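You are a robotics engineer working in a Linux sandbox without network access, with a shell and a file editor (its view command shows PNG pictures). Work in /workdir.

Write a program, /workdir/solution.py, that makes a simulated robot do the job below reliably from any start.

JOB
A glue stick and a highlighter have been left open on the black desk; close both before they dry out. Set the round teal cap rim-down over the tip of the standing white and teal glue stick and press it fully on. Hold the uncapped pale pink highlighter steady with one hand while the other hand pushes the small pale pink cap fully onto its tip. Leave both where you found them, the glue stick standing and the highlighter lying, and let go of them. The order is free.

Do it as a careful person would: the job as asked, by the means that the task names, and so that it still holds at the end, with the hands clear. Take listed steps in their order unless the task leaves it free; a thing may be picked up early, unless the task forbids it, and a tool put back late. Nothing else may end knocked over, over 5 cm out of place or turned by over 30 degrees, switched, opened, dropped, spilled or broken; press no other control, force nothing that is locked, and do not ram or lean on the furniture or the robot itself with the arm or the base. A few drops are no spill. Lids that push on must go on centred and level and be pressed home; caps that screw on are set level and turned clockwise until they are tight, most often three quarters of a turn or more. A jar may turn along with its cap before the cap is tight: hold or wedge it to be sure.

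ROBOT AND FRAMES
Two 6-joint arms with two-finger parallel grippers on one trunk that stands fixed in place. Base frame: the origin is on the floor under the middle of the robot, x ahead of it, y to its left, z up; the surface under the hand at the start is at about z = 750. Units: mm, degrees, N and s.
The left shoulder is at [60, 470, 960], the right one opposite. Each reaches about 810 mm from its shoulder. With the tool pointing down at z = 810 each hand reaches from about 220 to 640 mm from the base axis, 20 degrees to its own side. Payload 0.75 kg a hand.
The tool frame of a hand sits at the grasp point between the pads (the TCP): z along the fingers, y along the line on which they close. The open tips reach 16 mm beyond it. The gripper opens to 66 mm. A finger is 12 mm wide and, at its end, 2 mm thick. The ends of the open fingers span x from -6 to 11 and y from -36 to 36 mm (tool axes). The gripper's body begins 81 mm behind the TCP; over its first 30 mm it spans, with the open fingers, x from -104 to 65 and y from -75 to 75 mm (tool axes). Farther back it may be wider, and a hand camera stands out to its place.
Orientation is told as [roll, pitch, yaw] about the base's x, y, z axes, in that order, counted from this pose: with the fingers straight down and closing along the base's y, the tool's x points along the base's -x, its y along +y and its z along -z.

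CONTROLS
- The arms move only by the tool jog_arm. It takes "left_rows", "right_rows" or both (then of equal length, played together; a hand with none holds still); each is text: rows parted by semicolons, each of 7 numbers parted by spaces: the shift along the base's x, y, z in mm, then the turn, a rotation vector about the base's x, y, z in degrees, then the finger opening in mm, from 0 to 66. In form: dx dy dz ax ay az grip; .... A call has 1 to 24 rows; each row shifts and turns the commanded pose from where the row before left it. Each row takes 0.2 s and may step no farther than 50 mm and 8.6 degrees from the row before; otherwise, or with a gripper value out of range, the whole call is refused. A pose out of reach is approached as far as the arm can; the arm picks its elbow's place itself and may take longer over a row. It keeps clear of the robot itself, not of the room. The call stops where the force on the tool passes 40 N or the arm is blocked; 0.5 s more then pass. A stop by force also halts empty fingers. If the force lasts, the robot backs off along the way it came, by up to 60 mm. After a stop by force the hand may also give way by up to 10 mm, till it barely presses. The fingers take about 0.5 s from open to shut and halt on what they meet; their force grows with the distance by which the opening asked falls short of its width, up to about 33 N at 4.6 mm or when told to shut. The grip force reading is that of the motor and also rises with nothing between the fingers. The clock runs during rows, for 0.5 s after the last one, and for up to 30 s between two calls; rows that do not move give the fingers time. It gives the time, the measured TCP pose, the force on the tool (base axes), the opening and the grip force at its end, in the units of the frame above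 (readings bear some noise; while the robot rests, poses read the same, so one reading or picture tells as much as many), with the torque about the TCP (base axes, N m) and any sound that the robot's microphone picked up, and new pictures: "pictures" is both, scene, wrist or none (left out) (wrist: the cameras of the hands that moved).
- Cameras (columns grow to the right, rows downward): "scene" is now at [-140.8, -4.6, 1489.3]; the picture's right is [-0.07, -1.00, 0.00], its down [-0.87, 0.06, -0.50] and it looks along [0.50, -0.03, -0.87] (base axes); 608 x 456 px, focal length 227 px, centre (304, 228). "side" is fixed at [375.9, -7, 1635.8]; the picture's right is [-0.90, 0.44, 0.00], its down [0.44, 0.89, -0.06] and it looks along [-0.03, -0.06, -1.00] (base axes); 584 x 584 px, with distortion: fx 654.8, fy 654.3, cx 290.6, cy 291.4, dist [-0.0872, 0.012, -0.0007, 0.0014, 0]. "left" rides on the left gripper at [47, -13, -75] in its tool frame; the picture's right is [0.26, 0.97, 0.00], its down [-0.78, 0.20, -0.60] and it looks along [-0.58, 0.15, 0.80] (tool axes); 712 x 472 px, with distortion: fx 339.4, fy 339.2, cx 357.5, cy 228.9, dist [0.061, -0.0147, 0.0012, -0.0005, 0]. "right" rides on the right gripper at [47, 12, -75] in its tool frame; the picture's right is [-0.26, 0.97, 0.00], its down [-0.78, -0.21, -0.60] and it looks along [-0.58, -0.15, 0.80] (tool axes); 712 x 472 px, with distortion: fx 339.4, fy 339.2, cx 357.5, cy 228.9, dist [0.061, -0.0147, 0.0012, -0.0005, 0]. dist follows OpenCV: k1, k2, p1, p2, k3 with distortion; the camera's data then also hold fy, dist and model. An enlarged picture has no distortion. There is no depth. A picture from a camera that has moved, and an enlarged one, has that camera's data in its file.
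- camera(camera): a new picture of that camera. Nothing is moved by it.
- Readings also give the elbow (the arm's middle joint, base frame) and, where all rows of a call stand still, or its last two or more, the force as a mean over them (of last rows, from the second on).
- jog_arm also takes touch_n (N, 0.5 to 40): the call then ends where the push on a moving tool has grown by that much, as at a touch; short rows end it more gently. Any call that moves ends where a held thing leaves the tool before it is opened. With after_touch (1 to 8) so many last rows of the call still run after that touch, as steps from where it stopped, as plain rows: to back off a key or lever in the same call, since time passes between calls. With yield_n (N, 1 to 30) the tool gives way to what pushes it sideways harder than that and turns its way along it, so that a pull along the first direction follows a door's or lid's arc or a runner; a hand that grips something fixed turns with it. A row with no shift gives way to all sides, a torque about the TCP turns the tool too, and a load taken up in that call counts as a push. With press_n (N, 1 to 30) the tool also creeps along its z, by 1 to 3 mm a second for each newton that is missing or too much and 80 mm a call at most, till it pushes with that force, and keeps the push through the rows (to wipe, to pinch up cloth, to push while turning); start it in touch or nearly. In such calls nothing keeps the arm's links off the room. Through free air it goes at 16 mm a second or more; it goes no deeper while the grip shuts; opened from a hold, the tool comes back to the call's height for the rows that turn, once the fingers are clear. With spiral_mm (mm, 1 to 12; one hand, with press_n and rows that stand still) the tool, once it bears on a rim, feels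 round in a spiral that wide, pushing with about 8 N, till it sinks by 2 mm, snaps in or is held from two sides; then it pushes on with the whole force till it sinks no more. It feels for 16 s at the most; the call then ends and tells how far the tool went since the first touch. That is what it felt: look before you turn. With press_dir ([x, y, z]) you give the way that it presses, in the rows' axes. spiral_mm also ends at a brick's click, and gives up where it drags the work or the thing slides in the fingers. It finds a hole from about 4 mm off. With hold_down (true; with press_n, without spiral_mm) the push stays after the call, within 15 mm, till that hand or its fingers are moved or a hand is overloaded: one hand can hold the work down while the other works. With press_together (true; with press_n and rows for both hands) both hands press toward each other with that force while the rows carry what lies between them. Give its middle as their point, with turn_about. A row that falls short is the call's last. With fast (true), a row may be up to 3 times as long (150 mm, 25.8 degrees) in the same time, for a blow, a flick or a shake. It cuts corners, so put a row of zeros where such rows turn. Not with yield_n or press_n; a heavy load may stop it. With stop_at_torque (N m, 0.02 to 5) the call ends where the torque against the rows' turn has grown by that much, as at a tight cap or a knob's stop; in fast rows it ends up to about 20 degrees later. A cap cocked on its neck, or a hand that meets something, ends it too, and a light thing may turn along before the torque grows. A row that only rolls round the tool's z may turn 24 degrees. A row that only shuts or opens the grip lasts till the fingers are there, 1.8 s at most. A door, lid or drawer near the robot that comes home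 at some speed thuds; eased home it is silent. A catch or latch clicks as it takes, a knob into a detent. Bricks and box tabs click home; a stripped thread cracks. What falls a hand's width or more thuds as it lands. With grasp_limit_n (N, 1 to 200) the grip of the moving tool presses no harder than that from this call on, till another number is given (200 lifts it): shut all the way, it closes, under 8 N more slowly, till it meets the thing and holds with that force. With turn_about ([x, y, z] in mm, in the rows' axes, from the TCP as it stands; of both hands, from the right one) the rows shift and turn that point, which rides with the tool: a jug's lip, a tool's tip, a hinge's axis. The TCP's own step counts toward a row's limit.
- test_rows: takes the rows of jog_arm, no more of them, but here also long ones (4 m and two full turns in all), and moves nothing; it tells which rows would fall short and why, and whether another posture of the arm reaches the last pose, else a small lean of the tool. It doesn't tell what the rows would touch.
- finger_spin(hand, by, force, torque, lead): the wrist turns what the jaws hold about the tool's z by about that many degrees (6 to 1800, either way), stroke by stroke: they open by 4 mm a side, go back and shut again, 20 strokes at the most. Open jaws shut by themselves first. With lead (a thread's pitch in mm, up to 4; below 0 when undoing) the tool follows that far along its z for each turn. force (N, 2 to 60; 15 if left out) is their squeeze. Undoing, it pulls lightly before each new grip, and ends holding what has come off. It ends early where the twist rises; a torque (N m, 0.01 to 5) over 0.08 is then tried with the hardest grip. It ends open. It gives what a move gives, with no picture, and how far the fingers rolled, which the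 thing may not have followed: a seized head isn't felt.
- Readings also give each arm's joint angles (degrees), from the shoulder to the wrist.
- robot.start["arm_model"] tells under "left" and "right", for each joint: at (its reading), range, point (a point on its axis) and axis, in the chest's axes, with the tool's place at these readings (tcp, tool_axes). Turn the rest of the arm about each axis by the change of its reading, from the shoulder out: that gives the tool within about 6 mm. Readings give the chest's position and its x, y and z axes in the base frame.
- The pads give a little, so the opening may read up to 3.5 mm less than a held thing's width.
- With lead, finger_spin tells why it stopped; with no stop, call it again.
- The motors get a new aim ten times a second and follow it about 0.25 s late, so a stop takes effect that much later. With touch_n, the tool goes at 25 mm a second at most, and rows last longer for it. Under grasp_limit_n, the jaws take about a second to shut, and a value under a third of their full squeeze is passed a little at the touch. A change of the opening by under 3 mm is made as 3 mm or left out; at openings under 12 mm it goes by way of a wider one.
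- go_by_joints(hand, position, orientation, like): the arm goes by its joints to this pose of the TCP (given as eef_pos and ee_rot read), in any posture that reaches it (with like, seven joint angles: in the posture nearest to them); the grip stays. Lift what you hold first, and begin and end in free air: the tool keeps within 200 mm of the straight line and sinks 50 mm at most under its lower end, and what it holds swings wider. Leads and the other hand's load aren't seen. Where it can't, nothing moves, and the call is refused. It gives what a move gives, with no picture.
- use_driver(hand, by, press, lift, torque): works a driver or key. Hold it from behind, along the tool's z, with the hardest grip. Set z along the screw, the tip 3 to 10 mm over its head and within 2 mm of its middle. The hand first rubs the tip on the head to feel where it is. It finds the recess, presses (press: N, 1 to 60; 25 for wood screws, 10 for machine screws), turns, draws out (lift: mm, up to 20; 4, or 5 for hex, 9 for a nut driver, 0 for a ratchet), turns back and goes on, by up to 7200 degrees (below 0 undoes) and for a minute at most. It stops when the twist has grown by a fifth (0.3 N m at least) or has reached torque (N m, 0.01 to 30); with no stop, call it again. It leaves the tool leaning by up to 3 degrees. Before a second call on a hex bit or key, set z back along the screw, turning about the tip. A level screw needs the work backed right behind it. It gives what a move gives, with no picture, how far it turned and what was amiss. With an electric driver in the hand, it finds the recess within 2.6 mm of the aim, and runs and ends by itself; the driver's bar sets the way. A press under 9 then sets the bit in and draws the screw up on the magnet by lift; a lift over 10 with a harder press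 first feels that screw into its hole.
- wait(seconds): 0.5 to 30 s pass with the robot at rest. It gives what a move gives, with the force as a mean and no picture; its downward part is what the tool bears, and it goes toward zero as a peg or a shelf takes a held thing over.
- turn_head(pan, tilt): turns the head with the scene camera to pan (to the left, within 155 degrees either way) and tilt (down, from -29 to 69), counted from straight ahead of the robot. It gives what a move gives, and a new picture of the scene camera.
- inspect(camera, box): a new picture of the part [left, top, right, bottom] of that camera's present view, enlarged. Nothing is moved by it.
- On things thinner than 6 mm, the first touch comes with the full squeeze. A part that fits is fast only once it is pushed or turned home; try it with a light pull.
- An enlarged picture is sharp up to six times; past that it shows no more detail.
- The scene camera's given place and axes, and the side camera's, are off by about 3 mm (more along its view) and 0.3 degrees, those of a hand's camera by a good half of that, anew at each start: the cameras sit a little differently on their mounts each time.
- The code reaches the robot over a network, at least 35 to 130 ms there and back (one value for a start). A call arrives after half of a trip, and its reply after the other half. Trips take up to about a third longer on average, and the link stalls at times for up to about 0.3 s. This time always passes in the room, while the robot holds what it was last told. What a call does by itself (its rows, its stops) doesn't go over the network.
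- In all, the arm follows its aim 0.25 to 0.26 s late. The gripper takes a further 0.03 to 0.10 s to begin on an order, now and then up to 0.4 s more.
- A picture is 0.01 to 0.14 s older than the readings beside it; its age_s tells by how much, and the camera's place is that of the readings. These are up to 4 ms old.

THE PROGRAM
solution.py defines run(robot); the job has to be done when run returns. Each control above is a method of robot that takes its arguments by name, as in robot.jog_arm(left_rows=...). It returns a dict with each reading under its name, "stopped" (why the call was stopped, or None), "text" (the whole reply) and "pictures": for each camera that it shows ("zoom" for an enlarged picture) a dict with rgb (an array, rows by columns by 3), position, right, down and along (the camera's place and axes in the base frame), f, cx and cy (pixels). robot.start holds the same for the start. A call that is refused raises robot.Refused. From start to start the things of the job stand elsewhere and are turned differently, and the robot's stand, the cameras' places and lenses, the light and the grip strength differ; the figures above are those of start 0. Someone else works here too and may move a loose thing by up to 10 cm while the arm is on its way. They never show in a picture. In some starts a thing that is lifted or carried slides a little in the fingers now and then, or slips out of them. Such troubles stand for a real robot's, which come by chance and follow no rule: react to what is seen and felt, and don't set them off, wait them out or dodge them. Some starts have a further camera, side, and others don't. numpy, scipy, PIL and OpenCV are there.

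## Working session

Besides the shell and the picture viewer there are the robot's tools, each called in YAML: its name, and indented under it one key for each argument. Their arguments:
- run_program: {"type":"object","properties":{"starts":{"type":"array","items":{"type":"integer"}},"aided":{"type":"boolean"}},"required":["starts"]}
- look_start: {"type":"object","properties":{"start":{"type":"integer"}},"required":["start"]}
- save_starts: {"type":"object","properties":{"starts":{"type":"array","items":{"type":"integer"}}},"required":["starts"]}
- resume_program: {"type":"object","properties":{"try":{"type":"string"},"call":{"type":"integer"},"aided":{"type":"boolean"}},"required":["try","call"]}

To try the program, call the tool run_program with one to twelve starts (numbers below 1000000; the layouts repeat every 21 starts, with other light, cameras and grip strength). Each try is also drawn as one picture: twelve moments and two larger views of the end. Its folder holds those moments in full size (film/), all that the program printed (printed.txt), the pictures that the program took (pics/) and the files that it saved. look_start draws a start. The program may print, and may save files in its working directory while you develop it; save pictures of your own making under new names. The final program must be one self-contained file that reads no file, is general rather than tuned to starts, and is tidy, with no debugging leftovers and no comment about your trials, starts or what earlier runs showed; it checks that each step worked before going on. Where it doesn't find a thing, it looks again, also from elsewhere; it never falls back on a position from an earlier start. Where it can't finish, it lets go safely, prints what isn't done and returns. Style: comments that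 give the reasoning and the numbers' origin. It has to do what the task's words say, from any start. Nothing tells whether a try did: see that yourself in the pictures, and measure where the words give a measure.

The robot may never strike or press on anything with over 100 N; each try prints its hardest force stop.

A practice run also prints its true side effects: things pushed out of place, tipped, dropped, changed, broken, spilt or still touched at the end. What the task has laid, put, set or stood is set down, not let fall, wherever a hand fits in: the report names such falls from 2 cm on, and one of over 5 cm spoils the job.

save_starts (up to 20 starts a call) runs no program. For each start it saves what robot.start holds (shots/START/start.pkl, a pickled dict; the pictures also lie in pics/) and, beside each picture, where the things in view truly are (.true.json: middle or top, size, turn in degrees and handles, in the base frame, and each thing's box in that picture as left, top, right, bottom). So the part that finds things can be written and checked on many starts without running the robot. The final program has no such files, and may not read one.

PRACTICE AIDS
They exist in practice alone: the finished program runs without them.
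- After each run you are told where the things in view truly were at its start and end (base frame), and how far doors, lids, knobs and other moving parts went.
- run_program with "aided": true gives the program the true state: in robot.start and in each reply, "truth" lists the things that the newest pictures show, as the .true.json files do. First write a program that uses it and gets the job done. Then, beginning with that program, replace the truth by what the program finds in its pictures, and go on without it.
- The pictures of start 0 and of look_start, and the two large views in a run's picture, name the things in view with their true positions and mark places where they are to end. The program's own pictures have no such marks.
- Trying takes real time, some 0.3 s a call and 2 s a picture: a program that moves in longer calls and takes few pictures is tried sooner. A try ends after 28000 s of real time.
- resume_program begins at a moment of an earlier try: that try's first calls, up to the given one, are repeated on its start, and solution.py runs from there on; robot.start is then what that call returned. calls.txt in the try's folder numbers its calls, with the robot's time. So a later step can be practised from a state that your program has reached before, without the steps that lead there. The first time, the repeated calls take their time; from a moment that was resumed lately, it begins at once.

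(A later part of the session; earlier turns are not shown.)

```bash
cd /workdir && cat src/60_moves.py src/65_mate.py
```

```text
# ---------------------------------------------------------------- taking and setting down

# The first leaves the head's camera a free view of the desk; from the others the hands' see more of it.
PARKING = (300, 330, 1000), (400, 200, 980), (260, 150, 980)
HARD = 9.0      # the cost of an arm with its elbow at 35 degrees, or of a hand with 6 mm of room


class Hands(Desk):
    """The moves that the job is made of."""

    def others(self, *leave_out, arm=None):
        """Points on what a hand must keep clear of: the things, and the hand that is not `arm`."""
        points = [skin(thing.shape, thing.T) for thing in self.things
                  if thing.place is not None and thing not in leave_out]
        points += [Bulk(other.gap).skin(other.T) for other in self.arms.values() if arm not in (None, other)]
        return np.vstack(points + [np.zeros((0, 3))])

    def travel(self, arm, q):
        """Goes to a posture by the joints, no higher than it takes to clear everything."""
        bulk, others = Bulk(arm.gap), self.others(arm.load, arm=arm)
        if arm.load:      # should it slide, it swings between the pads
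            bulk = Bulk(arm.gap, arm.load.shape, *(pose(axes=rot([0, k, 0])) @ arm.load.place for k in (-20, 0, 20)))

        def raised(p):
            above = (arm.solve(nudge(arm.forward(p)[0], mm * UP), p) for mm in range(20, 260, 20))
            return [p] + [higher for higher, miss in above if miss < 0.5 and arm.leeway(higher) > 0]

        starts, ends = raised(arm.q + arm.offset), raised(q)
        for i, j in sorted(itertools.product(range(len(starts)), range(len(ends))), key=np.linalg.norm):
            way = arm.way(starts[i], ends[j], 20)
            if all(bulk.room(arm.forward(p)[0], others, working=False) > SAFE for p in way):
                break
        if i:
            arm.go(arm.forward(starts[i])[0], 15, 15, tries=2)
        arm.swing_to(ends[j])

    def approach(self, arm, q):
        """Travels to where a piece of work begins, and sees that nothing was moved meanwhile."""
        self.travel(arm, q)
        self.watch()

    def bring(self, arm, plan, what):
        """Carries the load to the posture that `plan` gives, and returns the rest of that plan.

        If the load has turned in the fingers on the way, it plans again.
        """
        for _ in range(4):
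            q, *rest = cheapest(plan(), what)
            axis = arm.load.place[:3, 2]
            self.approach(arm, q)
            self.loosen(arm.load, SLIP / 5)
            self.look(arm.hand, [arm.load])
            if angle(axis, arm.load.place[:3, 2]) < 6:
                break
        return rest

    def park(self, arm, place=PARKING[0]):
        """Takes a hand up and aside, with its camera turned toward the middle of the desk."""
        side = np.sign(arm.shoulder[1])
        T = pose(np.multiply(place, [1, side, 1]), leaning(-30 * side, 10))
        if np.linalg.norm(np.r_[between(arm.T, T)]) > 50:
            self.travel(arm, min(arm.postures(T), key=lambda q: strain(arm, q)))

    def stand_by(self, arm):
        """Holds a cap low over bare desk, far from the highlighter. If it slips, it is not lost."""
        cap, work = arm.load, self.home[self.pen][:3, 3] * [1, 1, 0]
        targets = [(extra + max(0, 350 - np.linalg.norm(spot - work)) / 8,
                    resting(cap.shape, tilt, heading(spot - arm.shoulder), spot) @ spin)
                   for extra, spot in self.bare_spots() for tilt in (0, 60, 90) for spin in spins(cap.shape)]
        q, _ = cheapest([best_set_down(arm, cap, cap.place, targets, self.others(cap))], "stand by")
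        self.travel(arm, q)
        arm.go(arm.forward(q)[0], 15, 15, tries=1)

    def sight(self, arm, thing, anew=False):
        """Finds a thing with a hand's camera. After a long way the arm may be farther off than thought."""
        for _ in range(2):
            if thing in self.look(arm.hand, [arm.load, thing] if arm.load else [thing]):
                return
            if anew:
                self.doubt_arm(arm)
        arm.failed_at.append(arm.q)
        raise Trouble(f"the {thing.name} is not where it was")

    def pick(self, arm, thing, G, q, far):
        """Comes in along the fingers' line, looking at every half of the way, and takes hold."""
        arm.grip(thing.opening)
        self.approach(arm, q)
        for back in np.geomspace(far, 28, 3 + (far > 130)):
            arm.go(backed(thing.T @ G, back), 5 if back == far else 1.5)
            self.sight(arm, thing, back == far)
        for _ in range(2):
            arm.go(thing.T @ G, 1.2, 6, tries=3)
            self.look(arm.hand, [thing])
            if np.linalg.norm(between(arm.T, thing.T @ G)[0]) < 2.5:
                break
        arm.grip(0)
        if not -4.5 < arm.gap - 2 * thing.shape.radius < 1:      # the pads give by up to 3.5 mm
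            raise Trouble(f"the {arm.hand} hand missed the {thing.name}")
        self.change_frame(thing, arm)
        thing.taken = thing.T, thing.place, arm.offset
        self.loosen(thing, [0.5, 2, 0.7, 2, 1, 2])      # closing fingers centre and square it
        self.look(arm.hand, [thing])

    def lower(self, arm, T):
        """Brings the load to pose T on the desk, whose height shows when the hand stops following."""
        goal = T @ inv(arm.load.place)
        arm.go(nudge(goal, 20 * UP), 2, 15)
        for height in range(15, -30, -5):
            before = arm.T[2, 3]
            arm.follow([nudge(goal, height * UP)])
            # Friction alone holds a hand up to 7 mm over its aim.
            if arm.T[2, 3] > max(goal[2, 3] + height + 8, before - 2):
                break
        arm.follow([nudge(goal, (arm.T[2, 3] - goal[2, 3] - 3) * UP)])

    def let_go(self, arm):
        """Opens the fingers and draws them back the way they point."""
        thing = arm.load
        self.change_frame(thing, None)
        thing.dropped = False
        arm.grip(thing.opening)
        arm.go(backed(arm.T, 50), mm=10, tries=1)

    def set_down(self, arm, targets):
        """Sets the load down at the best of the (cost, pose) that `targets()` gives."""
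        thing = arm.load
        T, = self.bring(arm, lambda: [best_set_down(arm, thing, thing.place, targets(), self.others(thing))],
                        f"set the {thing.name} down")
        there, place, offset = thing.taken
        if np.linalg.norm(np.r_[between(there @ inv(place), T @ inv(thing.place))]) < 60:
            arm.offset = offset      # the arm stands much as it did when it took the thing
        self.lower(arm, T)
        self.let_go(arm)

    def put_back(self, arm):
        """Sets the load down where it belongs, else where it was taken from, else on any bare spot.

        If it has swung too far for that, the hand goes where it would have gone: the desk then rights it.
        """
        thing = arm.load
        T, place, _ = thing.taken
        goals = nearby(thing.shape, T)
        if thing in self.caps and thing in self.home:
            goals = spun(thing.shape, nearby(thing.shape, self.home[thing])) + [(cost + 20, T) for cost, T in goals]
        anywhere = spun(thing.shape, [(50 + cost, T) for cost, T in self.places(thing, [90])])
        self.set_down(arm, lambda: goals + [(cost + 15, T @ inv(place) @ thing.place) for cost, T in goals] + anywhere)

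    def places(self, thing, tilts):
        """(cost, pose) for a thing at rest on the bare desk, with any heading."""
        return [(cost, resting(thing.shape, tilt, k, spot)) for cost, spot in self.bare_spots() for tilt in tilts
                for k in (range(0, 360, 30) if tilt else [0] if thing.shape.is_round else [0, 30, 60])]

    def grips(self, thing):
        """Every (arm, grasp) by which a thing may be moved."""
        return [(arm, grasp(hold, sign * lean)) for arm in self.arms.values() for hold in thing.holds
                for sign in (1, -1) for lean in range(30, 151, 15)]

    def best_move(self, thing, targets):
        """The best way to move a thing to one of these (cost, pose) targets: cost, and what `move` takes."""
        targets, others = spun(thing.shape, best_few(targets, 100)), self.others(thing)
        best = (np.inf,)
        for cost, *way, arm in best_few([(*best_pick(arm, thing, thing.T, G, others), arm)
                                         for arm, G in self.grips(thing)], 30):
            cost += best_set_down(arm, thing, inv(way[0]), targets, others, best[0] - cost)[0]
            best = min(best, (cost, arm, thing, way, targets), key=lambda plan: plan[0])
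        return best

    def move(self, arm, thing, way, targets):
        self.pick(arm, thing, *way)
        self.set_down(arm, lambda: targets)

    def ease(self, thing, cost, grips):
        """Moves a thing whose next step costs much to where one of these (cost, arm, grasp) takes it well."""
        if cost < HARD:
            return False
        if thing in self.caps.values() and thing.T[2, 2] < -0.5:
            targets = self.places(thing, [120])      # no wrist turns a cap over: lay it past its tipping point
        else:
            others, places = self.others(thing), self.places(thing, [90])
            if thing is not self.pen:      # the others are handier standing
                places = self.places(thing, [0]) + [(extra + 3, T) for extra, T in places]
            targets = [(extra + min(more + best_pick(arm, thing, T, G, others)[0] for more, arm, G in grips), T)
                       for extra, T in best_few(places, 360)]
        better, *move = self.best_move(thing, targets)
        if better + 2 < cost:
            self.move(*move)
        return better + 2 < cost

    def bring_home(self, thing):
        """Moves a thing back to where it was found, in two goes if no one grasp serves both places."""
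        home, others = self.home[thing], self.others(thing)
        plan = self.best_move(thing, nearby(thing.shape, home))
        grips = best_few([(best_pick(arm, thing, home, G, others)[0], arm, G) for arm, G in self.grips(thing)], 4)
        if not (grips and self.ease(thing, plan[0], grips)):
            self.move(*cheapest([plan], f"bring the {thing.name} back"))


# ---------------------------------------------------------------- putting a cap on

class Mating:
    """A hand that has a cap near its base. Heights are those of the cap's rim over its seat."""

    def __init__(self, world, arm, base, seat):
        self.world, self.arm, self.cap, self.base, self.seat = world, arm, arm.load, base, seat
        self.tip = base.shape.z1 - base.seat

    @property
    def rim(self):
        return apply(inv(self.base.T), self.cap.T[:3, 3]) - self.seat[:3, 3]

    def aim(self, height, back=0.0, aside=(0, 0, 0)):
        return over(self.base.T, nudge(self.seat, aside), self.cap.place, height, back)

    def look(self, *more_cameras):
        """Looks where the rim is from its seat. A touch may have moved the base a little."""
        cap, base = self.cap, self.base
        top = apply(base.T @ self.seat, box((-9, 9), (-9, 9), (-25, self.tip)))
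        near = np.vstack([apply(cap.T, cap.shape.bounds), top])
        self.world.loosen(base, [0.2, 0.2, 0.1, 0.15, 0.15, 0.1])
        if base not in self.world.look(self.arm.hand, [cap, base], near):
            self.world.sight(self.arm, base)
        for camera in more_cameras:
            self.world.look(camera, [cap, base], near)
        return self.rim

    def feel_on(self):
        """Lowers the cap in small steps to its seat. Where it catches, it is lifted and aimed anew."""
        arm, base = self.arm, self.base
        for height, back in ((25, 75), (18, 25)):      # from aside the cap does not yet hide the tip
            self.world.loosen(self.cap, SLIP / 5)
            arm.go(self.aim(self.tip + height, back), 3, 15)
            self.world.sight(arm, base, back > 50)
        height, arm.heard_snap = self.tip + 5, False
        for peck in range(25):
            # The fit is some 0.7 mm wide. If the cap keeps catching, the pictures are off by more
            # than that: try round about, in a widening spiral.
            aside = rot(UP * 137 * peck) @ [0.35 * np.sqrt(max(0, peck - 5)), 0, 0]
            for _ in range(4):
                arm.go(self.aim(height + 4, aside=aside), 0.7, 8, tries=2)
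                at = self.look(*[base.holder.hand] if base.holder else [])
                if np.linalg.norm((at - aside)[:2]) < 1:
                    break
            sag, heights = arm.sag, [np.inf, np.inf, np.inf, at[2]]
            while heights[-1] > 3 and heights[-4] - heights[-1] > 2 and not arm.heard_snap:
                arm.go(self.aim(max(heights[-1] - 4, 0), aside=aside), tries=1)
                heights.append(self.look()[2])
            height = heights[-1]
            if height <= 3 or arm.heard_snap:
                return True
            arm.sag = sag
            arm.follow([nudge(arm.T, 5 * base.T[:3, 2])])
        return False

    def press(self):
        """Presses ever harder till the cap snaps. From about 18 N on it would slide in a weak grip."""
        for newtons in (5, 9, 13, 17):
            if not self.arm.heard_snap:
                if self.look()[2] < -6:
                    raise Trouble(f"the {self.cap.name} is beside its seat")
                self.arm.follow([self.aim(0)] * 2, -newtons * self.base.T[:3, 2])
        self.arm.follow([self.arm.T])

    def press_top(self):
        """With the cap let go, presses on its top with shut fingertips: till it snaps, or it must have."""
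        arm, base, R = self.arm, self.base, self.arm.T[:3, :3]
        tip = min(fingers(0)[0] * [1, 0, 1] @ R.T, key=lambda corner: corner[2])

        def aim(height):
            return pose(apply(base.T, UP * (base.shape.z1 + height)) - tip, R)

        arm.grip(0)
        for height in (20, 12, 7):
            arm.go(aim(height), 1, 10)
            self.world.sight(arm, base)
        for newtons in (3, 9, 15, 20, 25):      # such caps take 25 N at the most
            if not arm.heard_snap:
                arm.follow([aim(0)] * 2, -newtons * base.T[:3, 2])
                if (arm.T - aim(0))[2, 3] < -7:
                    raise Trouble(f"the fingers slipped off the {self.cap.name}, which may not be home")
        arm.follow([arm.T])
        arm.go(aim(25), mm=10, tries=2)
        arm.grip(self.cap.opening)
```

```bash
cd /workdir && cat src/70_job.py; cat dev_run.py dev_deaf.py; cat show.sh; cat verdict.py
```

```text
# ---------------------------------------------------------------- the job

# Degrees between the fingers and a thing's axis. Under 25 the arms fall short of a standing cap;
# over 60 the hand's camera sees too little of what is under the cap.
CAP_LEANS = (25, 33, 41, 50, 60)
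PEN_LEANS = (90, 82, 98)
TRIES = 12


class Job(Hands):
    def __init__(self, robot):
        super().__init__(robot)
        self.closed = set()

    def need(self, *things):
        for thing in things:
            if thing.place is None:
                raise Trouble(f"the {thing.name} is nowhere to be seen")

    def cap_on(self, arm, base, seats=None):
        """Brings the cap in this hand over its base, feels it on and presses it home."""
        cap = arm.load
        others = self.others(cap, base, arm=arm)
        seat, = self.bring(arm, lambda: [best_mate(arm, cap, cap.place, base, base.T, others, seats)],
                           f"bring the {cap.name} to the {base.name}")
        mating = Mating(self, arm, base, seat)
        if not mating.feel_on():
            arm.failed_at.append(arm.q)
            if cap.fallen:      # the likeliest reason: this is its closed end
                cap.place = cap.turned_over(cap.place)
                cap.taken = *map(cap.turned_over, cap.taken[:2]), cap.taken[2]
            raise Trouble(f"the {cap.name} does not go onto the {base.name}")
        mating.press()
        self.closed.add(base)
        base.shape = CLOSED_STICK if base is self.stick else CLOSED_PEN
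        self.let_go(arm)
        cap.place = None
        if not arm.heard_snap:      # it takes more force than the grip holds, or it went home unheard
            mating.press_top()

    def take(self, thing, grips):
        """Plans the best of these (onward cost, arm, grasp), or returns None, having first made that easier."""
        grips, others = best_few(grips, 8), self.others(thing)
        grips = [(more - grips[0][0], arm, G) for more, arm, G in grips]
        plans = [(more + cost, arm, thing, *way) for more, arm, G in grips
                 for cost, *way in [best_pick(arm, thing, thing.T, G, others)]]
        if not (plans and self.ease(thing, min(plan[0] for plan in plans), grips)):
            return cheapest(plans, f"take the {thing.name}")

    def close_glue(self):
        cap, stick = self.teal_cap, self.stick
        self.need(cap, stick)
        if stick.T[2, 2] < 0.9:
            raise Trouble("the glue stick has to stand first")
        grasps, others = [grasp(cap.holds[0], lean) for lean in CAP_LEANS], self.others(cap, stick)
        pick = self.take(cap, [(best_mate(arm, cap, inv(G), stick, stick.T, others)[0], arm, G)
                               for arm in self.arms.values() for G in grasps])
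        if pick:
            self.pick(*pick)
            self.cap_on(cap.holder, stick)

    def stand_plans(self, holder, capper, pen_place, cap_place):
        """Ways to hold the highlighter upright on the desk, with the cap coming at it from the side."""
        pen, cap = self.pen, self.pink_cap
        others, bulk = self.others(pen, cap, arm=holder), Bulk(12, pen.shape, pen_place)
        facing = heading(inv(pen_place)[:3, 2])      # the fingers' direction in the highlighter's frame
        stands = []
        for (extra, spot), turn in itertools.product(self.bare_spots(), (0, -20, 20)):
            T = resting(pen.shape, 0, heading(spot - holder.shoulder) + turn - facing, spot)
            goal = T @ inv(pen_place)
            cost, q = rate(holder, nudge(goal, 40 * UP), goal, bulk, others)
            # At the stand the hand is not guided by sight, so it wants the full room.
            stands.append((cost + extra + (max(0, SAFE + 15 - bulk.room(goal, others)) / 10) ** 2, q, T))
        across = [spin for spin in spins(cap.shape)
                  if abs(np.cos(np.radians(heading((spin @ inv(cap_place))[:3, 2]) - facing))) < 0.7]
        others, hand = self.others(pen, cap), Bulk(12).skin(inv(pen_place))
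        return [(cost + best_mate(capper, cap, cap_place, pen, T, np.vstack([others, apply(T, hand)]), across)[0],
                 q, T, across) for cost, q, T in best_few(stands, 25)]

    def close_highlighter(self):
        cap, pen = self.pink_cap, self.pen
        self.need(cap, pen)
        # The highlighter, taken from above, is the harder to reach: its place settles which hand does what.
        grasps, others = [grasp(pen.holds[0], lean) for lean in PEN_LEANS], self.others(pen, cap)
        holder, = cheapest([(best_pick(arm, pen, self.home[pen], G, others)[0], arm)
                            for arm in self.arms.values() for G in grasps], "take the highlighter")
        capper, = set(self.arms.values()) - {holder}
        picks = [best_pick(holder, pen, pen.T, G, others) for G in grasps]
        if self.ease(pen, min(pick[0] for pick in picks), [(0, holder, grasps[0])]):
            return
        way = cheapest(picks, "take the highlighter")
        grasps = [grasp(cap.holds[0], lean) for lean in CAP_LEANS]
        pick = self.take(cap, [(plan[0], capper, G) for G in grasps
                               for plan in best_few(self.stand_plans(holder, capper, inv(way[0]), inv(G)), 1)])
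        if not pick:
            return
        self.pick(*pick)
        self.stand_by(capper)
        self.pick(holder, pen, *way)
        T, across = self.bring(holder, lambda: self.stand_plans(holder, capper, pen.place, cap.place),
                               "stand the highlighter up")
        self.look("scene", [pen])
        self.lower(holder, T)
        self.cap_on(capper, pen, across)
        self.park(capper)
        self.put_back(holder)

    def astray(self, thing):
        """Whether a thing has fallen, or is not well within 5 cm and 30 degrees of where it was found."""
        if thing.place is None or thing not in self.home:
            return False
        home = self.home[thing]
        return (thing.dropped or np.linalg.norm(apply(thing.T - home, thing.shape.middle)) > 32
                or angle(thing.T[:3, 2], home[:3, 2]) > 20)

    def loose(self):
        """The things that ought to be on the desk."""
        return [thing for thing in self.things if not thing.holder and thing not in map(self.caps.get, self.closed)]

    def recover(self):
        """Lets go safely: the hands put back what they hold, the highlighter first, and stand aside."""
        for attempt in range(4):
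            try:
                for arm in self.arms.values():
                    if not arm.load and arm.opening == 0:
                        arm.grip(45)
                    if not arm.load:
                        self.park(arm)
                    elif self.pen.holder not in (None, arm):
                        (self.stand_by if attempt < 2 else self.park)(arm)
                for arm in sorted(self.arms.values(), key=lambda arm: arm.load is not self.pen):
                    if arm.load:      # what has fallen may lie where this is to go
                        self.survey([thing for thing in self.loose() if thing.place is None])
                        self.put_back(arm)
                        self.park(arm)
                return True
            except Trouble as trouble:
                print(f"While letting go: {trouble}.")
        for arm in self.arms.values():      # the last resort: straight down, as it hangs
            with contextlib.suppress(Trouble):
                if arm.load:
                    T = arm.load.T
                    self.lower(arm, nudge(T, UP * (DESK - apply(T, arm.load.shape.bounds)[:, 2].min())))
                    self.let_go(arm)
        return not any(arm.load for arm in self.arms.values())

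    def faults(self):
        """What is still to do, each with the step that does it."""
        stick, pen = self.stick, self.pen
        checks = [(self.astray(stick), "the glue stick does not stand in its place", lambda: self.bring_home(stick)),
                  (stick not in self.closed, "the glue stick is not closed", self.close_glue),
                  (pen not in self.closed, "the highlighter is not closed", self.close_highlighter),
                  (self.astray(pen), "the highlighter does not lie in its place", lambda: self.bring_home(pen))]
        checks += [(thing.place is None, f"the closed {thing.name} is not to be seen", lambda: None)
                   for thing in self.closed]
        return {fault: step for holds, fault, step in checks if holds}

    def look_round(self):
        """Surveys the desk with the hands aside, and from other places too while something is missing."""
        things, self.overview = self.loose(), None
        for place in PARKING:
            for arm in self.arms.values():
                self.park(arm, place)
            self.survey(things)
            things = [thing for thing in things if thing.place is None]
            if not things:
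                break
        for arm in self.arms.values():
            self.park(arm)

    def work(self):
        """Looks at the desk, does the first step that is open, and looks again."""
        tried = []
        for _ in range(4 * TRIES):
            try:
                self.look_round()
                # A step that keeps failing gives way to the next, which may clear its path.
                fault = min(self.faults(), key=lambda fault: tried.count(fault) // 4, default=None)
                if fault is None or tried.count(fault) >= TRIES:
                    break
                tried.append(fault)
                self.faults()[fault]()
            except Trouble as trouble:
                print(f"Beginning anew: {trouble}.")
                if not self.recover():
                    break
        for fault in self.faults():
            print(f"Not done: {fault}.")


def run(robot):
    Job(robot).work()


# ---- development wrapper
import pickle, time, traceback, functools
np.set_printoptions(precision=1,suppress=True,linewidth=220)
LOG=[]; CUR={}
def dlog(*a):
    R=CUR['R']; LOG.append('#%d '%len(R.log)+' '.join(str(v) for v in a))
class Logged:
    def __init__(s,robot):
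        s._r=robot; s.start=robot.start; s.Refused=robot.Refused; s.log=[]; s.truth={t['name']:t for t in robot.start.get('truth',[])}
    def __getattr__(s,name):
        f=getattr(s._r,name)
        def call(**kw):
            r=f(**kw); r['call']=(name,kw); s.log.append(('',r))
            for t in r.get('truth',[]) or []: s.truth[t['name']]=t
            if r.get('heard') or r.get('stopped'): dlog('!!',r.get('heard'),r.get('stopped'))
            return r
        return call
TN={'glue stick':'glue stick','teal cap':'glue stick cap','highlighter':'highlighter','pink cap':'highlighter cap'}
_locate=locate; _measure=World.measure
def locate(view,shape,guess,spread,solids):
    fit=_locate(view,shape,guess,spread,solids); CUR.setdefault('fit',[]).append((guess,spread,solids,fit)); return fit
_take=World.take_in
def dev_take(self,fit,*a): ok=_take(self,fit,*a); CUR['took']=fit if ok else None; return ok
World.take_in=dev_take
def dev_measure(self,name,view,thing,*a,**k):
    CUR['fit']=[]; CUR['took']=None; d=self.doubt(name,thing); ok=_measure(self,name,view,thing,*a,**k); R=CUR['R']; r=R.log[-1][1]
    n=([i for i,f in enumerate(CUR['fit']) if f[3] is CUR['took']] or [0])[0]; guess,spread,so,fit=CUR['fit'][n]
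    r.setdefault('fits',[]).append(dict(thing=thing.name,cam=name,shape=thing.shape.parts,guess=guess,spread=spread,C=fit.C,share=fit.share,solids=so,cov=fit.cov,ok=ok,held=thing.holder and thing.holder.hand))
    s,t=between(guess,fit.C); tr=[t_ for t_ in r.get('truth') or [] if t_['name']==TN[thing.name]]
    dlog('   ',name[0],'%-11s %s %.2f n%d'%(thing.name,'ok' if ok else 'NO',fit.share,100+n),s,t,'doubt',d,*(('err',apply(thing.T,thing.shape.middle)-tr[0]['centre'],'tilt',tr[0].get('tilt')) if tr else ()))
    return ok
World.measure=dev_measure
def trace(cls,name,after=None):
    f=getattr(cls,name)
    @functools.wraps(f)
    def g(self,*a,**k):
        if not after: dlog('>',name,*[getattr(v,'hand',None) or v.name for v in a if hasattr(v,'hand') or hasattr(v,'name')])
        r=f(self,*a,**k)
        if after: after(self,*a,**k)
        return r
    setattr(cls,name,g)
for n in ('survey','watch','stand_by','pick','travel','lower','let_go','cap_on','close_glue','close_highlighter','recover','put_back','move','bring_home','bring'):
    if hasattr(Job,n): trace(Job,n)
def after_follow(s,path,push=None):
    extra=''
    W=CUR['W']
    for base,cap in W.caps.items():
        if cap.holder is s and base.place is not None:
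            p=apply(inv(base.T),cap.T[:3,3])-[0,0,base.seat]
            if np.linalg.norm(p)<45: extra='rim %s'%p
    dlog(' ',s.hand[0],'go',s.T[:3,3],'err',np.r_[between(path[-1],s.T)],'F',s.force,'gap',s.gap,extra,'push %s'%push if push is not None else '')
trace(Arm,'follow',after_follow)
trace(Arm,'swing_to',lambda s,q: dlog(' ',s.hand[0],'swung',s.T[:3,3],'q',s.q,'off',s.offset,'t',s.reply['clock']))
trace(Arm,'grip',lambda s,o: dlog(' ',s.hand[0],'grip',o,'gap',s.gap,s.reply[s.hand+'_gripper_force']))
_look=World.look
def rimtxt(W,cap,base):
    D=inv(base.T)@cap.T; return 'RIM %s tilt %s'%(np.round(D[:3,3]-[0,0,base.seat],1),np.round(np.degrees(D[:2,2]),1))
def dev_look(W,name,things,points=None,**k):
    r=_look(W,name,things,points,**k)
    if points is not None and len(things)==2 and things[0].holder:
        cap,base=things; dlog('    ',name[0],rimtxt(W,cap,base))
        if SCENE2 and name==cap.holder.hand and base is W.stick:
            keep=W.P.copy(),W.head_error.copy(),[a.offset.copy() for a in W.arms.values()],[t.place for t in W.things]
            _look(W,'scene',things,points,least=0.5); dlog('     s',rimtxt(W,cap,base))
            W.P,W.head_error=keep[:2]
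            for a,o in zip(W.arms.values(),keep[2]): a.offset=o
            for t,p in zip(W.things,keep[3]): t.place=p
    return r
World.look=dev_look; SCENE2=False
DROPS=0
_un=shows_hole
def shows_hole(view,shape,C,z):
    v=_un(view,shape,C,z); dlog('   END z',z,'hole',v); CUR['R'].log[-1][1]['end']=(shape.is_round,C,z,v); return v
trace(Desk,'tell_ends',lambda s,cap,before: cap.fallen and dlog('   ends',cap.name,cap.T[:3,2]))
_swing=Arm.swing_to
def dev_swing(s,goal):
    W=CUR['W']; n=CUR.setdefault('dropped',{}); rng=CUR.setdefault('rng',np.random.default_rng(int(abs(s.rest.sum())*10)))
    if s.load in W.caps.values() and n.get(s.load,0)<DROPS:
        n[s.load]=n.get(s.load,0)+1
        s.go(nudge(s.T,UP*(DESK+rng.uniform(50,90)-s.load.T[2,3]),s.T[:3,1]*rng.choice([-1,1])*rng.uniform(8,15)),15,tries=1)
        dlog('DROP',s.load.name,s.load.T[:3,3]); s.grip(s.gap+10); s.grip(0)
    _swing(s,goal)
Arm.swing_to=dev_swing
_fit_at=World.fit_at
def dev_fit_at(W,name,view,thing,place):
    CUR['fit']=[]; fit=_fit_at(W,name,view,thing,place); guess,spread,so,_=CUR['fit'][0]
    CUR['R'].log[-1][1].setdefault('fits',[]).append(dict(thing=thing.name,cam=name,shape=thing.shape.parts,guess=guess,spread=spread,C=fit.C,share=fit.share,solids=so,cov=fit.cov,ok=None,held=None))
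    cap=W.caps.get(thing); dlog('    AT',thing.name,'%.2f'%fit.share,(inv(guess)@fit.C)[:3,3],*(('gap %.1f enc %.1f'%tuple((inv(B)@cap.T)[2,3]-thing.seat for B in (W.camera(name)@fit.C,thing.T)),) if cap and cap.holder else ()))
    return fit
World.fit_at=dev_fit_at
trace(Mating,'press_top'); trace(Mating,'press')
_print=print
def print(*a): dlog('PRINT',*a); _print('#%d'%len(CUR['R'].log),*a)
def run(robot):
    CUR.clear(); LOG.clear(); R=CUR['R']=Logged(robot); t0=time.time()
    try:
        CUR['W']=Job(R); CUR['W'].work()
    except Exception: print(traceback.format_exc()[-700:])
    finally:
        open('dev.txt','w').write('\n'.join(LOG)+'\n'); pickle.dump((R.start,R.log),open('log.pkl','wb'))
        _print('real %.0fs cpu %.0fs'%(time.time()-t0,time.process_time()))


# ---- dev: no press in the grip, so that the fingertips have to do it; they are deaf on every other cap
def dev_press(self): self.arm.follow([self.arm.T]); self.arm.heard_snap=False
Mating.press=dev_press
_top=Mating.press_top
def dev_top(self):
    arm=self.arm; follow=arm.follow; deaf=(int(abs(arm.rest.sum())*10)+(self.base is self.world.pen))%2
    def f(*a,**k):
        follow(*a,**k); 
        if deaf: arm.heard_snap=False
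    arm.follow=f
    try: _top(self)
    finally: del arm.follow
Mating.press_top=dev_top
#!/bin/bash
cut -c1-175 /workdir/runs/$1/dev.txt | sed 's/  */ /g' | awk -F'[# ]' -v a=$2 -v b=$3 '$2>=a && $2<=b' | grep -v RIM
import pickle,sys,glob,re,numpy as np
for d in sorted(sum([glob.glob('runs/%s*'%a) for a in sys.argv[1:]],[])):
    st,log=pickle.load(open(d+'/log.pkl','rb')); first={}; last={}; worst=0
    for i,(_,r) in enumerate([('',st)]+log):
        for t in r.get('truth') or []:
            first.setdefault(t['name'],t); last[t['name']]=(i,t)
            if t['name']=='glue stick': worst=max(worst,t.get('tilt',0))
    c=lambda n:np.array(last[n][1]['centre'])
    snaps=[i for i,(_,r) in enumerate(log,1) if 'snap' in str(r.get('heard'))]
    other=[(i,r['heard']) for i,(_,r) in enumerate(log,1) if r.get('heard') and 'snap' not in str(r.get('heard'))]
    print(d[5:],'n',len(log),'glue cap',np.round(c('glue stick cap')-c('glue stick'),1),'@',last['glue stick cap'][0],'pen cap %.1f'%np.linalg.norm(c('highlighter cap')-c('highlighter')),'@',last['highlighter cap'][0],
      'moved %.0f %.0f'%tuple(np.linalg.norm(c(n)-first[n]['centre']) for n in('glue stick','highlighter')),'worst tilt',worst,'snaps',snaps,other)
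```

```bash
cd /workdir && cat t40.py; python3 t40.py 030; python3 verdict.py 030; cat t23.py; cat ed.py
```

```text
import re,sys,glob,numpy as np
def nums(s): return np.array([float(v) for v in re.findall(r'-?\d+\.?\d*',s)])
for d in sorted(sum([glob.glob('runs/%s*'%a) for a in sys.argv[1:]],[])):
    L=open(d+'/dev.txt').read().split('\n'); on=False
    for l in L:
        if '> press_top' in l: on=True; rows=[l.split()[0]]
        elif on and ('> travel' in l or 'PRINT' in l): on=False; print(d[5:],' '.join(rows),'TROUBLE'*('PRINT' in l))
        if not on: continue
        if '!!' in l: rows.append('SNAP' if 'snap' in l else 'STOP')
        m=re.search(r' (ok|NO) ([\d.]+) n',l)
        if m: rows.append(m.group(1)+m.group(2))
        if 'push [' in l: e=nums(l.split('err')[1]); F=nums(l.split(' F ')[1]); rows.append('| %d:F%d/%d xy%.0f z%.0f'%(-nums(l.split('push')[1])[2],F[2],np.hypot(*F[:2]),np.hypot(*e[:2]),e[2]))
030_start35 #72 ok0.91 ok0.84 ok0.80 | 3:F12/3 xy1 z3 SNAP | 9:F19/17 xy3 z2 | 15:F24/20 xy4 z2 | 20:F32/18 xy4 z2 | 25:F36/3 xy5 z2 
030_start35 #249 ok0.71 ok0.72 ok0.72 | 3:F10/7 xy1 z2 SNAP | 9:F19/13 xy2 z-1 
030_start36 #121 ok0.96 ok0.82 ok0.84 | 3:F10/3 xy1 z3 SNAP | 9:F14/14 xy1 z2 | 15:F20/9 xy3 z2 | 20:F26/22 xy3 z2 | 25:F29/22 xy4 z1 
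030_start36 #247 ok0.90 ok0.90 ok0.84 SNAP | 3:F10/17 xy2 z-2 | 9:F11/4 xy4 z-3 | 15:F21/11 xy5 z-5 STOP TROUBLE
030_start37 #184 ok0.87 NO0.44 ok0.74 ok0.87 | 3:F9/3 xy0 z2 | 9:F18/6 xy1 z1 SNAP | 15:F21/10 xy2 z0 
030_start37 #309 ok0.89 ok0.92 ok0.87 | 3:F13/13 xy1 z-1 SNAP | 9:F13/3 xy2 z-3 | 15:F21/21 xy3 z-3 | 20:F32/12 xy3 z-3 STOP TROUBLE
030_start38 #348 ok0.83 ok0.86 ok0.86 | 3:F10/6 xy2 z-0 SNAP | 9:F10/12 xy1 z-1 
030_start38 #617 ok0.94 ok0.76 ok0.76 | 3:F5/2 xy2 z2 | 9:F15/6 xy2 z-2 SNAP | 15:F23/13 xy3 z-4 STOP TROUBLE
030_start39 #72 ok0.86 ok0.64 ok0.54 | 3:F10/7 xy2 z-0 SNAP | 9:F14/1 xy3 z-2 | 15:F22/7 xy3 z-2 | 20:F29/11 xy4 z-2 STOP TROUBLE
030_start39 #186 ok0.85 ok0.83 ok0.81 | 3:F9/7 xy1 z0 | 9:F11/0 xy3 z-5 | 15:F22/17 xy4 z-4 | 20:F29/15 xy5 z-5 STOP TROUBLE
030_start35 n 295 glue cap [ 0.  0. 39.] @ 295 pen cap 71.4 @ 295 moved 1 3 worst tilt 2 snaps [84, 265] []
030_start36 n 293 glue cap [ 0.  0. 39.] @ 293 pen cap 72.1 @ 288 moved 1 4 worst tilt 5 snaps [138, 260] []
030_start37 n 355 glue cap [ 0.  0. 39.] @ 355 pen cap 71.4 @ 350 moved 1 1 worst tilt 5 snaps [202, 321] []
030_start38 n 669 glue cap [ 0.  0. 39.] @ 669 pen cap 71.4 @ 664 moved 4 4 worst tilt 5 snaps [364, 636] []
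030_start39 n 234 glue cap [ 0.  0. 39.] @ 234 pen cap 73.5 @ 234 moved 2 2 worst tilt 11 snaps [83] []
import pickle,sys,numpy as np
st,log=pickle.load(open('runs/%s/log.pkl'%sys.argv[1],'rb'))
a,b=int(sys.argv[2]),int(sys.argv[3]); last={}
for i,(_,r) in enumerate(log,1):
    if a<=i<=b:
        tr={t['name']:t for t in r.get('truth') or []}
        s=''
        for n in ('glue stick','glue stick cap','highlighter','highlighter cap'):
            if n in tr:
                v=(tuple(tr[n]['centre']),tr[n].get('tilt'))
                if last.get(n)!=v: s+=' | %s %s t%s'%(n,[int(x) for x in v[0]],v[1])
                last[n]=v
        if s or r.get('heard'): print(i,r['call'][0],r.get('clock'),r.get('heard') or '',s)
def sub(f,a,b,n=1):
    s=open(f).read(); assert s.count(a)>=1,(f,a); assert n!=1 or s.count(a)==1,(f,a,s.count(a)); open(f,'w').write(s.replace(a,b))
def block(f,start,end,new):
    s=open(f).read(); i=s.index(start); j=s.index(end,i) if end else len(s); open(f,'w').write(s[:i]+new+s[j:])
```

```bash
cd /workdir && ./show.sh 030_start39 168 236 | head -120; python3 t23.py 030_start39 165 236
```

```text
#168 l go [443.2 -16.4 940.4] err [-0.2 0.8 -2.1 -0. 0.3 -0.2] F [-13.3 18.3 -2.8] gap 10.8 rim [ 0.3 0.8 28.9] 
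#169 l go [444.6 -16.4 942.7] err [ 1.1 0.8 0.2 0.3 0.1 -0.2] F [-11.3 18.6 -2.5] gap 10.8 rim [ 1.5 -0.2 31.2] 
#170 l pink cap ok 0.89 n100 [-0. -0. 0.2] [-0. 0. -0.1] doubt [0.4 0.8] err [3.2 0.5 3.6] tilt 1
#170 l highlighter ok 0.96 n100 [ 0.4 0.3 -0.8] [-0.6 0.1 -0.3] doubt [2. 0.8] err [3.2 0.3 3.2] tilt 1
#171 r pink cap ok 0.97 n100 [ 0.1 0.6 -0.1] [-0.1 0.1 -0.1] doubt [1. 1.] err [ 3.5 -0.3 2.7] tilt 1
#171 r highlighter ok 0.84 n100 [-0.2 -0.3 -0.1] [-0.1 0.1 0.3] doubt [1. 0.8] err [3.9 0.6 1.8] tilt 1
#172 l go [444.9 -18.5 943. ] err [ 1.5 -1.7 4.3 -0.1 -0.3 0.4] F [ 3. -2.2 6.6] gap 10.8 rim [-0.3 -2.4 31.8] 
#173 l pink cap ok 0.86 n100 [-0. -0.1 0.2] [ 0.2 0. -0.1] doubt [0.4 0.7] err [2.5 0. 3.7] tilt 1
#173 l highlighter ok 0.96 n100 [-0.3 0.6 -0.7] [-0.5 0.1 -0.1] doubt [1.5 0.6] err [3.3 0.5 3.1] tilt 1
#174 l go [442.5 -16.8 935. ] err [-0.2 -0.1 -3.5 0. 0.3 0. ] F [ 7.8 -12.4 1.9] gap 10.8 rim [-0.4 0.2 22.4] 
#175 l pink cap ok 0.86 n100 [-0. -0. 0.1] [ 0.1 0. -0. ] doubt [0.3 0.7] err [2.1 0.6 2.5] tilt 1
#175 l highlighter ok 0.97 n100 [-0.2 0.1 -0.7] [-0.3 0.3 -0.2] doubt [1.4 0.6] err [3.3 0.6 3.3] tilt 1
#176 l go [442.9 -16. 928.9] err [ 0.3 0.6 -1.7 -0.1 0.1 -0.1] F [ 4.6 -6.3 4.6] gap 10.8 rim [ 0.5 0.1 16.2] 
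#177 l pink cap ok 0.83 n100 [-0. -0.1 0.2] [ 0. -0.1 -0. ] doubt [0.3 0.6] err [ 2.2 -0.3 3.3] tilt 1
#177 l highlighter ok 0.97 n100 [-0.3 0.2 -0.5] [-0. 0.3 -0.1] doubt [1.4 0.6] err [3.2 0.7 3.3] tilt 1
#178 l go [443.3 -17. 924.8] err [ 0.8 -0.6 0.6 -0.4 -0.2 -0.1] F [-1.1 2.8 4.1] gap 10.8 rim [-0.1 -1.2 12. ] 
#179 l pink cap ok 0.82 n100 [ 0. -0. 0.1] [ 0.1 -0.1 0. ] doubt [0.3 0.6] err [3.4 0.6 2.2] tilt 1
#179 l highlighter ok 0.98 n100 [ 0. -0.3 -0.1] [-0. 0.4 -0. ] doubt [1.7 0.6] err [3.2 0.7 3.5] tilt 1
#180 l go [443.8 -16.2 920.4] err [ 1.4 0.1 0.7 0.1 -0.4 0.3] F [ 2.3 -2.7 5.8] gap 10.8 rim [ 1.1 -1.1 7.4] 
#181 l pink cap ok 0.79 n100 [ 0. -0.1 0.1] [ 0.4 -0.1 0.1] doubt [0.3 0.6] err [ 2.6 -0.3 3. ] tilt 1
#181 l highlighter ok 0.97 n100 [-0.2 0.3 -0.1] [0. 0.1 0. ] doubt [1.5 0.6] err [3.4 0.7 2.7] tilt 1
#182 l go [442.4 -16.6 914.4] err [-0.1 -0.2 -1.4 0.1 -0. 0.1] F [ 3.6 -5.3 8.2] gap 10.8 rim [-0.2 -0. 1.2] 
#183 l pink cap ok 0.88 n100 [ 0. -0. 0.] [ 0.3 -0.2 0.1] doubt [0.3 0.6] err [3.1 0.3 2.9] tilt 1
#183 l highlighter ok 0.98 n100 [-0.3 -0.6 0.1] [ 0.1 0.1 -0.1] doubt [1.6 0.6] err [3.8 1.2 2.6] tilt 1
#184 l go [442.8 -16.2 913.6] err [ 1.1 -0.5 -0.5 -0.3 0.1 0. ] F [ 5.8 -8.4 7.9] gap 10.8 rim [ 0.1 -1.1 0.5] 
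#184 > let_go left
#185 l grip 32.0 gap 32.0 0.0
#186 l go [419.7 0.7 946.8] err [-0.4 -1.9 -4.4 0.3 0.4 -0.3] F [ 12.3 -17.6 -1.9] gap 32.0 
#186 > press_top
#187 l grip 0 gap 0.0 22.7
#188 l go [436.8 -13.7 955.6] err [-3.1 1.5 -1.5 0.4 0.5 0. ] F [-14. 18.3 -3.1] gap 0.0 
#189 l go [439.5 -14.5 955.3] err [-0.4 0.8 -1.8 0. 0.4 0.1] F [-13.4 17. -1.3] gap 0.0 
#190 l go [440.9 -16.2 959.1] err [ 1. -1. 2. -0. -0.4 0.1] F [-11.9 18.8 -4.4] gap 0.0 
#191 l go [441.1 -16.9 959.7] err [ 1.2 -1.7 2.6 -0.3 -0.5 0.1] F [ 3.8 -6. 1.9] gap 0.0 
#192 l highlighter ok 0.85 n100 [0.5 1.7 0.7] [-0.1 2. -0.8] doubt [3.3 0.7] err [ 2.9 1.2 10.2] tilt 1
#193 l go [441.1 -15.2 949.8] err [ 0.5 0.2 -0. -0.2 -0.1 -0.1] F [ 2.2 -2.8 5.8] gap 0.0 
#194 l highlighter ok 0.83 n100 [-0.1 -0.1 -0.8] [ 0.8 0.7 -0.1] doubt [1.7 0.6] err [ 3.2 1.1 10.8] tilt 1
#195 l go [441.9 -14.9 946.3] err [ 1.1 0.7 0.9 -0.2 -0.3 0. ] F [ 2.3 -2.1 5.9] gap 0.0 
#196 l go [441.4 -15.6 942.6] err [ 0.6 -0. -2.8 0. 0.1 0.1] F [-6.2 9.5 1. ] gap 0.0 
#197 l go [440.6 -14.9 942. ] err [-0.3 0.6 -3.4 0.3 0.3 -0.1] F [-1.1 1. -5.1] gap 0.0 
#198 l go [440.1 -15.2 942.7] err [-0.8 0.3 -2.7 0.5 0.3 -0.2] F [-1. 3.7 -7.6] gap 0.0 
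#199 l highlighter ok 0.81 n100 [-0. 0.3 -0. ] [ 0.9 0.8 -0.3] doubt [1.4 0.6] err [ 3.7 0.8 10.3] tilt 1
#200 l go [441.7 -15.3 939.5] err [ 0.5 0.5 0.5 0.1 0.2 -0. ] F [ 3.8 -6.5 9.9] gap 0.0 push [-0. 0. -3.]
#201 l go [438.9 -13.4 934.3] err [-2.3 2.5 -4.6 0.7 0.7 -0.1] F [-0.4 -0.5 11.6] gap 0.0 push [-0.1 0.1 -9. ]
#202 l go [438. -13. 934.4] err [-3.2 2.8 -4.5 0.9 0.6 0.2] F [ 9.5 -14.8 22. ] gap 0.0 push [ -0.2 0.2 -15. ]
#203 l go [437.5 -12.6 934.1] err [-3.7 3.3 -4.8 1. 0.8 0.1] F [ 6.7 -13.5 29.7] gap 0.0 push [ -0.3 0.3 -20. ]
#204 !! None stopped in row 2 (left hand): the force on the tool passed its limit at 40 N (the readings are from after the stop); the commanded pose is now the measured one
#204 PRINT Beginning anew: the left arm was stopped: stopped in row 2 (left hand): the force on the tool passed its limit at 40 N (the readings are from after the stop); the c
#204 > recover
#205 l grip 45 gap 44.8 0.0
#205 > travel left
#206 l go [438.9 -13.4 986.9] err [ 1.2 -1.4 -8.7 0.9 0.6 0. ] F [ 0.3 -0.4 -8.4] gap 44.8 
#208 l swung [ 301.1 329. 1005.4] q [ 30.7 -21.3 123.5 -0.4 66.9 1.7] off [-0.6 0.8 -1.6 0.9 1.8 -2.2] t 182.7
#208 > survey
#210 > put_back right
#210 > bring right
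#210 > travel right
#211 r go [435.4 -28. 920. ] err [ 0.9 -0.9 -8.7 -0.7 0.3 -0.1] F [ 6.7 8.6 -12.5] gap 10.8 
#215 r swung [394.8 -88.7 884.7] q [49.6 28.9 83.5 -3.9 58.8 0.8] off [-0.7 -0.2 -0.2 3.4 -0.4 3.6] t 191.1
#215 > watch
#216 s glue stick ok 0.89 n100 [ 0. -0. 0.1] [0.2 2.8 3.6] doubt [1.3 0.1] err [5. 2.1 7.4] tilt 0
#217 r highlighter ok 0.91 n100 [-0.3 -0.9 -0.2] [0.7 0.3 0.4] doubt [1.3 0.8] err [ 3.4 12.2 0.5] tilt 89
#217 > lower right
#218 r go [395.2 -90.1 790.8] err [-0.7 -1.4 1.6 0.3 -0.1 0. ] F [-0.6 -1.7 5.5] gap 10.8 
#219 r go [393.9 -90.3 780.7] err [-1.9 -1.7 -3.5 -0.2 0.5 -0.1] F [ -9. -11.1 5.3] gap 10.8 
#220 r go [394.6 -89.6 776.9] err [-1.3 -0.9 -2.3 -0.1 0.4 -0.1] F [-4.4 -6.3 4.9] gap 10.8 
#221 r go [394.9 -89.3 772.1] err [-1. -0.7 -2. 0. 0.3 -0.1] F [-4.4 -4.8 5.9] gap 10.8 
#222 r go [395. -89.2 768.4] err [-0.9 -0.6 -0.8 -0. 0.3 -0.1] F [-4.6 -6.9 7.4] gap 10.8 
#223 r go [395.9 -88. 768.1] err [ 0. 0.7 3.9 0.3 0. -0. ] F [-7. -9.4 13.3] gap 10.8 
#224 r go [397.2 -87.2 768.4] err [ 1.3 1.4 9.3 0.6 -0.2 -0.1] F [-7.1 -9.7 16.8] gap 10.8 
#225 r go [397.1 -87. 768.6] err [ 1.2 1.7 3.2 0.4 -0.4 -0.3] F [-7.8 -9.7 7. ] gap 10.8 
#225 > let_go right
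#226 r grip 32.0 gap 31.2 0.0
#227 r go [394.2 -93.7 813. ] err [ 0.4 0.8 -3.9 -0.1 0.5 -0.1] F [11.3 13. -7.6] gap 32.0 
#227 > travel right
#228 r go [391.7 -95. 831.6] err [-2.5 -1.3 -1.3 -0.2 0.2 -0. ] F [ 0.6 0. -9.3] gap 32.0 
#230 r swung [ 306.3 -322.9 1011.1] q [ 31.6 -19.8 120.9 -1.9 68.7 -3.2] off [-1.1 0.2 -0.6 2.4 0.1 3.2] t 205.5
#230 > survey
#233 s glue stick ok 0.88 n100 [-1.1 2.3 -1.7] [0.2 0.3 0.4] doubt [4.3 0.2] err [5.3 2. 7.4] tilt 0
#234 s highlighter ok 0.86 n100 [-0.5 -0.3 -2.3] [-0.3 -0.4 0.3] doubt [ 9.2 10. ] err [10.2 7.5 0. ] tilt 90
165 jog_arm 148.2   | glue stick [374, 20, 791] t0 | glue stick cap [374, 20, 830] t0 | highlighter [438, -17, 826] t1 | highlighter cap [436, -17, 930] t0
166 inspect None   | highlighter cap [436, -17, 931] t0
167 inspect None   | highlighter cap [436, -17, 931] t1
168 jog_arm 150.2   | highlighter [438, -17, 827] t1 | highlighter cap [439, -17, 926] t1
169 jog_arm 151.0   | highlighter cap [440, -17, 928] t1
171 inspect None   | highlighter cap [440, -17, 929] t1
172 jog_arm 152.9   | highlighter cap [441, -19, 928] t1
174 jog_arm 154.1   | highlighter cap [439, -18, 921] t1
176 jog_arm 155.2   | highlighter cap [439, -16, 915] t1
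177 inspect None   | highlighter cap [439, -16, 914] t1
178 jog_arm 156.3   | highlighter cap [439, -18, 911] t1
179 inspect None   | highlighter cap [438, -18, 910] t1
180 jog_arm 157.4   | highlighter [438, -17, 828] t1 | highlighter cap [440, -16, 906] t1
182 jog_arm 158.7   | highlighter [437, -17, 828] t1 | highlighter cap [438, -17, 900] t1
184 jog_arm 159.8   | highlighter [437, -17, 827] t1
185 jog_arm 160.8   | highlighter cap [439, -17, 900] t1
188 jog_arm 164.9   | highlighter [438, -17, 828] t1
189 jog_arm 165.7   | highlighter cap [439, -17, 901] t1
195 jog_arm 169.7   | highlighter [438, -17, 829] t1
197 jog_arm 171.2   | highlighter cap [439, -17, 902] t1
198 jog_arm 172.0   | highlighter cap [439, -18, 902] t1
200 jog_arm 173.3   | highlighter cap [440, -18, 901] t2
201 jog_arm 174.3   | highlighter [439, -20, 826] t2 | highlighter cap [439, -18, 897] t8
202 jog_arm 175.3   | highlighter cap [439, -17, 897] t10
203 jog_arm 176.3   | highlighter [439, -19, 825] t1 | highlighter cap [438, -17, 897] t10
204 jog_arm 177.3   | highlighter cap [439, -17, 898] t7
205 jog_arm 178.4   | highlighter cap [440, -18, 898] t1
211 jog_arm 185.6   | highlighter [439, -19, 880] t1 | highlighter cap [441, -18, 953] t1
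212 go_by_joints 186.9   | highlighter [421, -45, 864] t24 | highlighter cap [442, -22, 930] t27
213 go_by_joints 188.3   | highlighter [398, -76, 852] t46 | highlighter cap [435, -36, 901] t51
214 go_by_joints 189.7   | highlighter [384, -100, 860] t66 | highlighter cap [430, -51, 888] t72
215 go_by_joints 191.1   | highlighter [370, -121, 870] t88 | highlighter cap [421, -69, 871] t94
217 inspect None   | highlighter [370, -121, 870] t89 | highlighter cap [421, -68, 870] t94
218 jog_arm 193.9   | highlighter [365, -118, 778] t89 | highlighter cap [416, -66, 777] t95
219 jog_arm 194.7   | highlighter [363, -118, 768] t90 | highlighter cap [415, -67, 767] t96
220 jog_arm 195.5   | highlighter [364, -117, 764] t90 | highlighter cap [416, -66, 763] t96
221 jog_arm 196.2   | highlighter [364, -117, 760] t90 | highlighter cap [416, -65, 758] t96
222 jog_arm 197.0   | highlighter [364, -117, 756] t90 | highlighter cap [415, -66, 756] t90
223 jog_arm 197.8   | highlighter [365, -116, 756] t90 | highlighter cap [417, -64, 756] t90
224 jog_arm 198.5   | highlighter [366, -115, 756] t90 | highlighter cap [418, -63, 756] t90
225 jog_arm 199.3   | highlighter [366, -114, 756] t90
226 jog_arm 200.4   | highlighter [366, -115, 756] t90
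```

```bash
cd /workdir && ls runs/030_start39 runs/030_start39/film; cat runs/030_start39/printed.txt; ls runs | tail -20
```

```text
runs/030_start39:
calls.txt
dev.txt
film
film.png
log.pkl
pics
printed.txt
solution.py

runs/030_start39/film:
00_0s.png
01_18s.png
02_35s.png
03_53s.png
04_70s.png
05_84s.png
06_106s.png
07_125s.png
08_147s.png
09_173s.png
10_194s.png
11_209s.png
#86 Beginning anew: the left arm was stopped: stopped in row 2 (left hand): the force on the tool passed its limit at 42 N (the readings are from after the stop); the commanded pose is now the measured one.
#204 Beginning anew: the left arm was stopped: stopped in row 2 (left hand): the force on the tool passed its limit at 40 N (the readings are from after the stop); the commanded pose is now the measured one.
real 331s cpu 47s
027_start21
027_start22
027_start23
027_start24
027_start26
027_start27
028_start28
028_start29
028_start30
028_start31
029_start31
029_start32
029_start33
029_start34
029_start35
030_start35
030_start36
030_start37
030_start38
030_start39
```

```bash
cd /workdir && cat t38.py; python3 t38.py 024 025 026 027 028 029 2>&1 | cut -c1-220
```

```text
import re,sys,glob,pickle,numpy as np
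def nums(s): return np.array([float(v) for v in re.findall(r'-?\d+\.?\d*',s)])
for d in sorted(sum([glob.glob('runs/%s*'%a) for a in sys.argv[1:]],[])):
    L=open(d+'/dev.txt').read().split('\n'); on=None; grip={}
    for l in L:
        if ' grip 0 ' in l: grip[l.split()[1]]=l.split()[-1]
        if '> cap_on' in l: on=l.split('cap_on')[1]; rows=[]; snap=''
        if not on: continue
        if 'snap' in l and '!!' in l: rows.append('SNAP')
        if 'push [' in l: rows.append('%d:F%d z%.1f'%(-nums(l.split('push')[1])[2],nums(l.split(' F ')[1])[2],nums(l.split('rim')[1])[2]))
        if ' n10' in l and 'n100' not in l and rows: rows.append('slid')
        if '> let_go' in l or 'PRINT' in l:
            print(d[5:],on[:11],'grip',grip.get(on.split()[0][0]),' '.join(rows),'TROUBLE'*('PRINT' in l)); on=None
024_start16  left glue  grip 32.9  TROUBLE
024_start16  left glue  grip 33.0  TROUBLE
024_start16  left glue  grip 32.8  TROUBLE
024_start16  left glue  grip 32.7  TROUBLE
024_start16  left glue  grip 32.8  TROUBLE
024_start16  left glue  grip 33.1  TROUBLE
024_start17  left glue  grip 25.2  TROUBLE
024_start17  left glue  grip 24.9  TROUBLE
024_start17  left glue  grip 25.3  TROUBLE
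024_start17  left glue  grip 25.1  TROUBLE
024_start17  left glue  grip 25.4  TROUBLE
024_start17  left glue  grip 24.8  TROUBLE
024_start17  left glue  grip 25.4  TROUBLE
024_start17  left glue  grip 24.4  TROUBLE
024_start17  left highl grip 24.6  TROUBLE
024_start17  left highl grip 25.0  TROUBLE
024_start17  left highl grip 24.7  TROUBLE
024_start17  left highl grip 24.8  TROUBLE
024_start18  left glue  grip 32.7  TROUBLE
024_start18  left glue  grip 33.0  TROUBLE
024_start18  left glue  grip 32.4  TROUBLE
024_start18  left glue  grip 33.4  TROUBLE
024_start18  left glue  grip 33.4  TROUBLE
024_start18  left glue  grip 33.0  TROUBLE
024_start18  left highl grip 32.7  TROUBLE
024_start19  right glue grip 24.4  TROUBLE
024_start19  left glue  grip 24.2  TROUBLE
024_start19  left glue  grip 24.5 5:F14 z2.1 9:F8 z2.2 13:F16 z2.2 SNAP 17:F28 z1.3 
024_start19  left highl grip 24.0  TROUBLE
Traceback (most recent call last):
  File "/workdir/t38.py", line 10, in <module>
    if 'push [' in l: rows.append('%d:F%d z%.1f'%(-nums(l.split('push')[1])[2],nums(l.split(' F ')[1])[2],nums(l.split('rim')[1])[2]))
                                                                                                               ~~~~~~~~~~~~~~^^^
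IndexError: list index out of range
```

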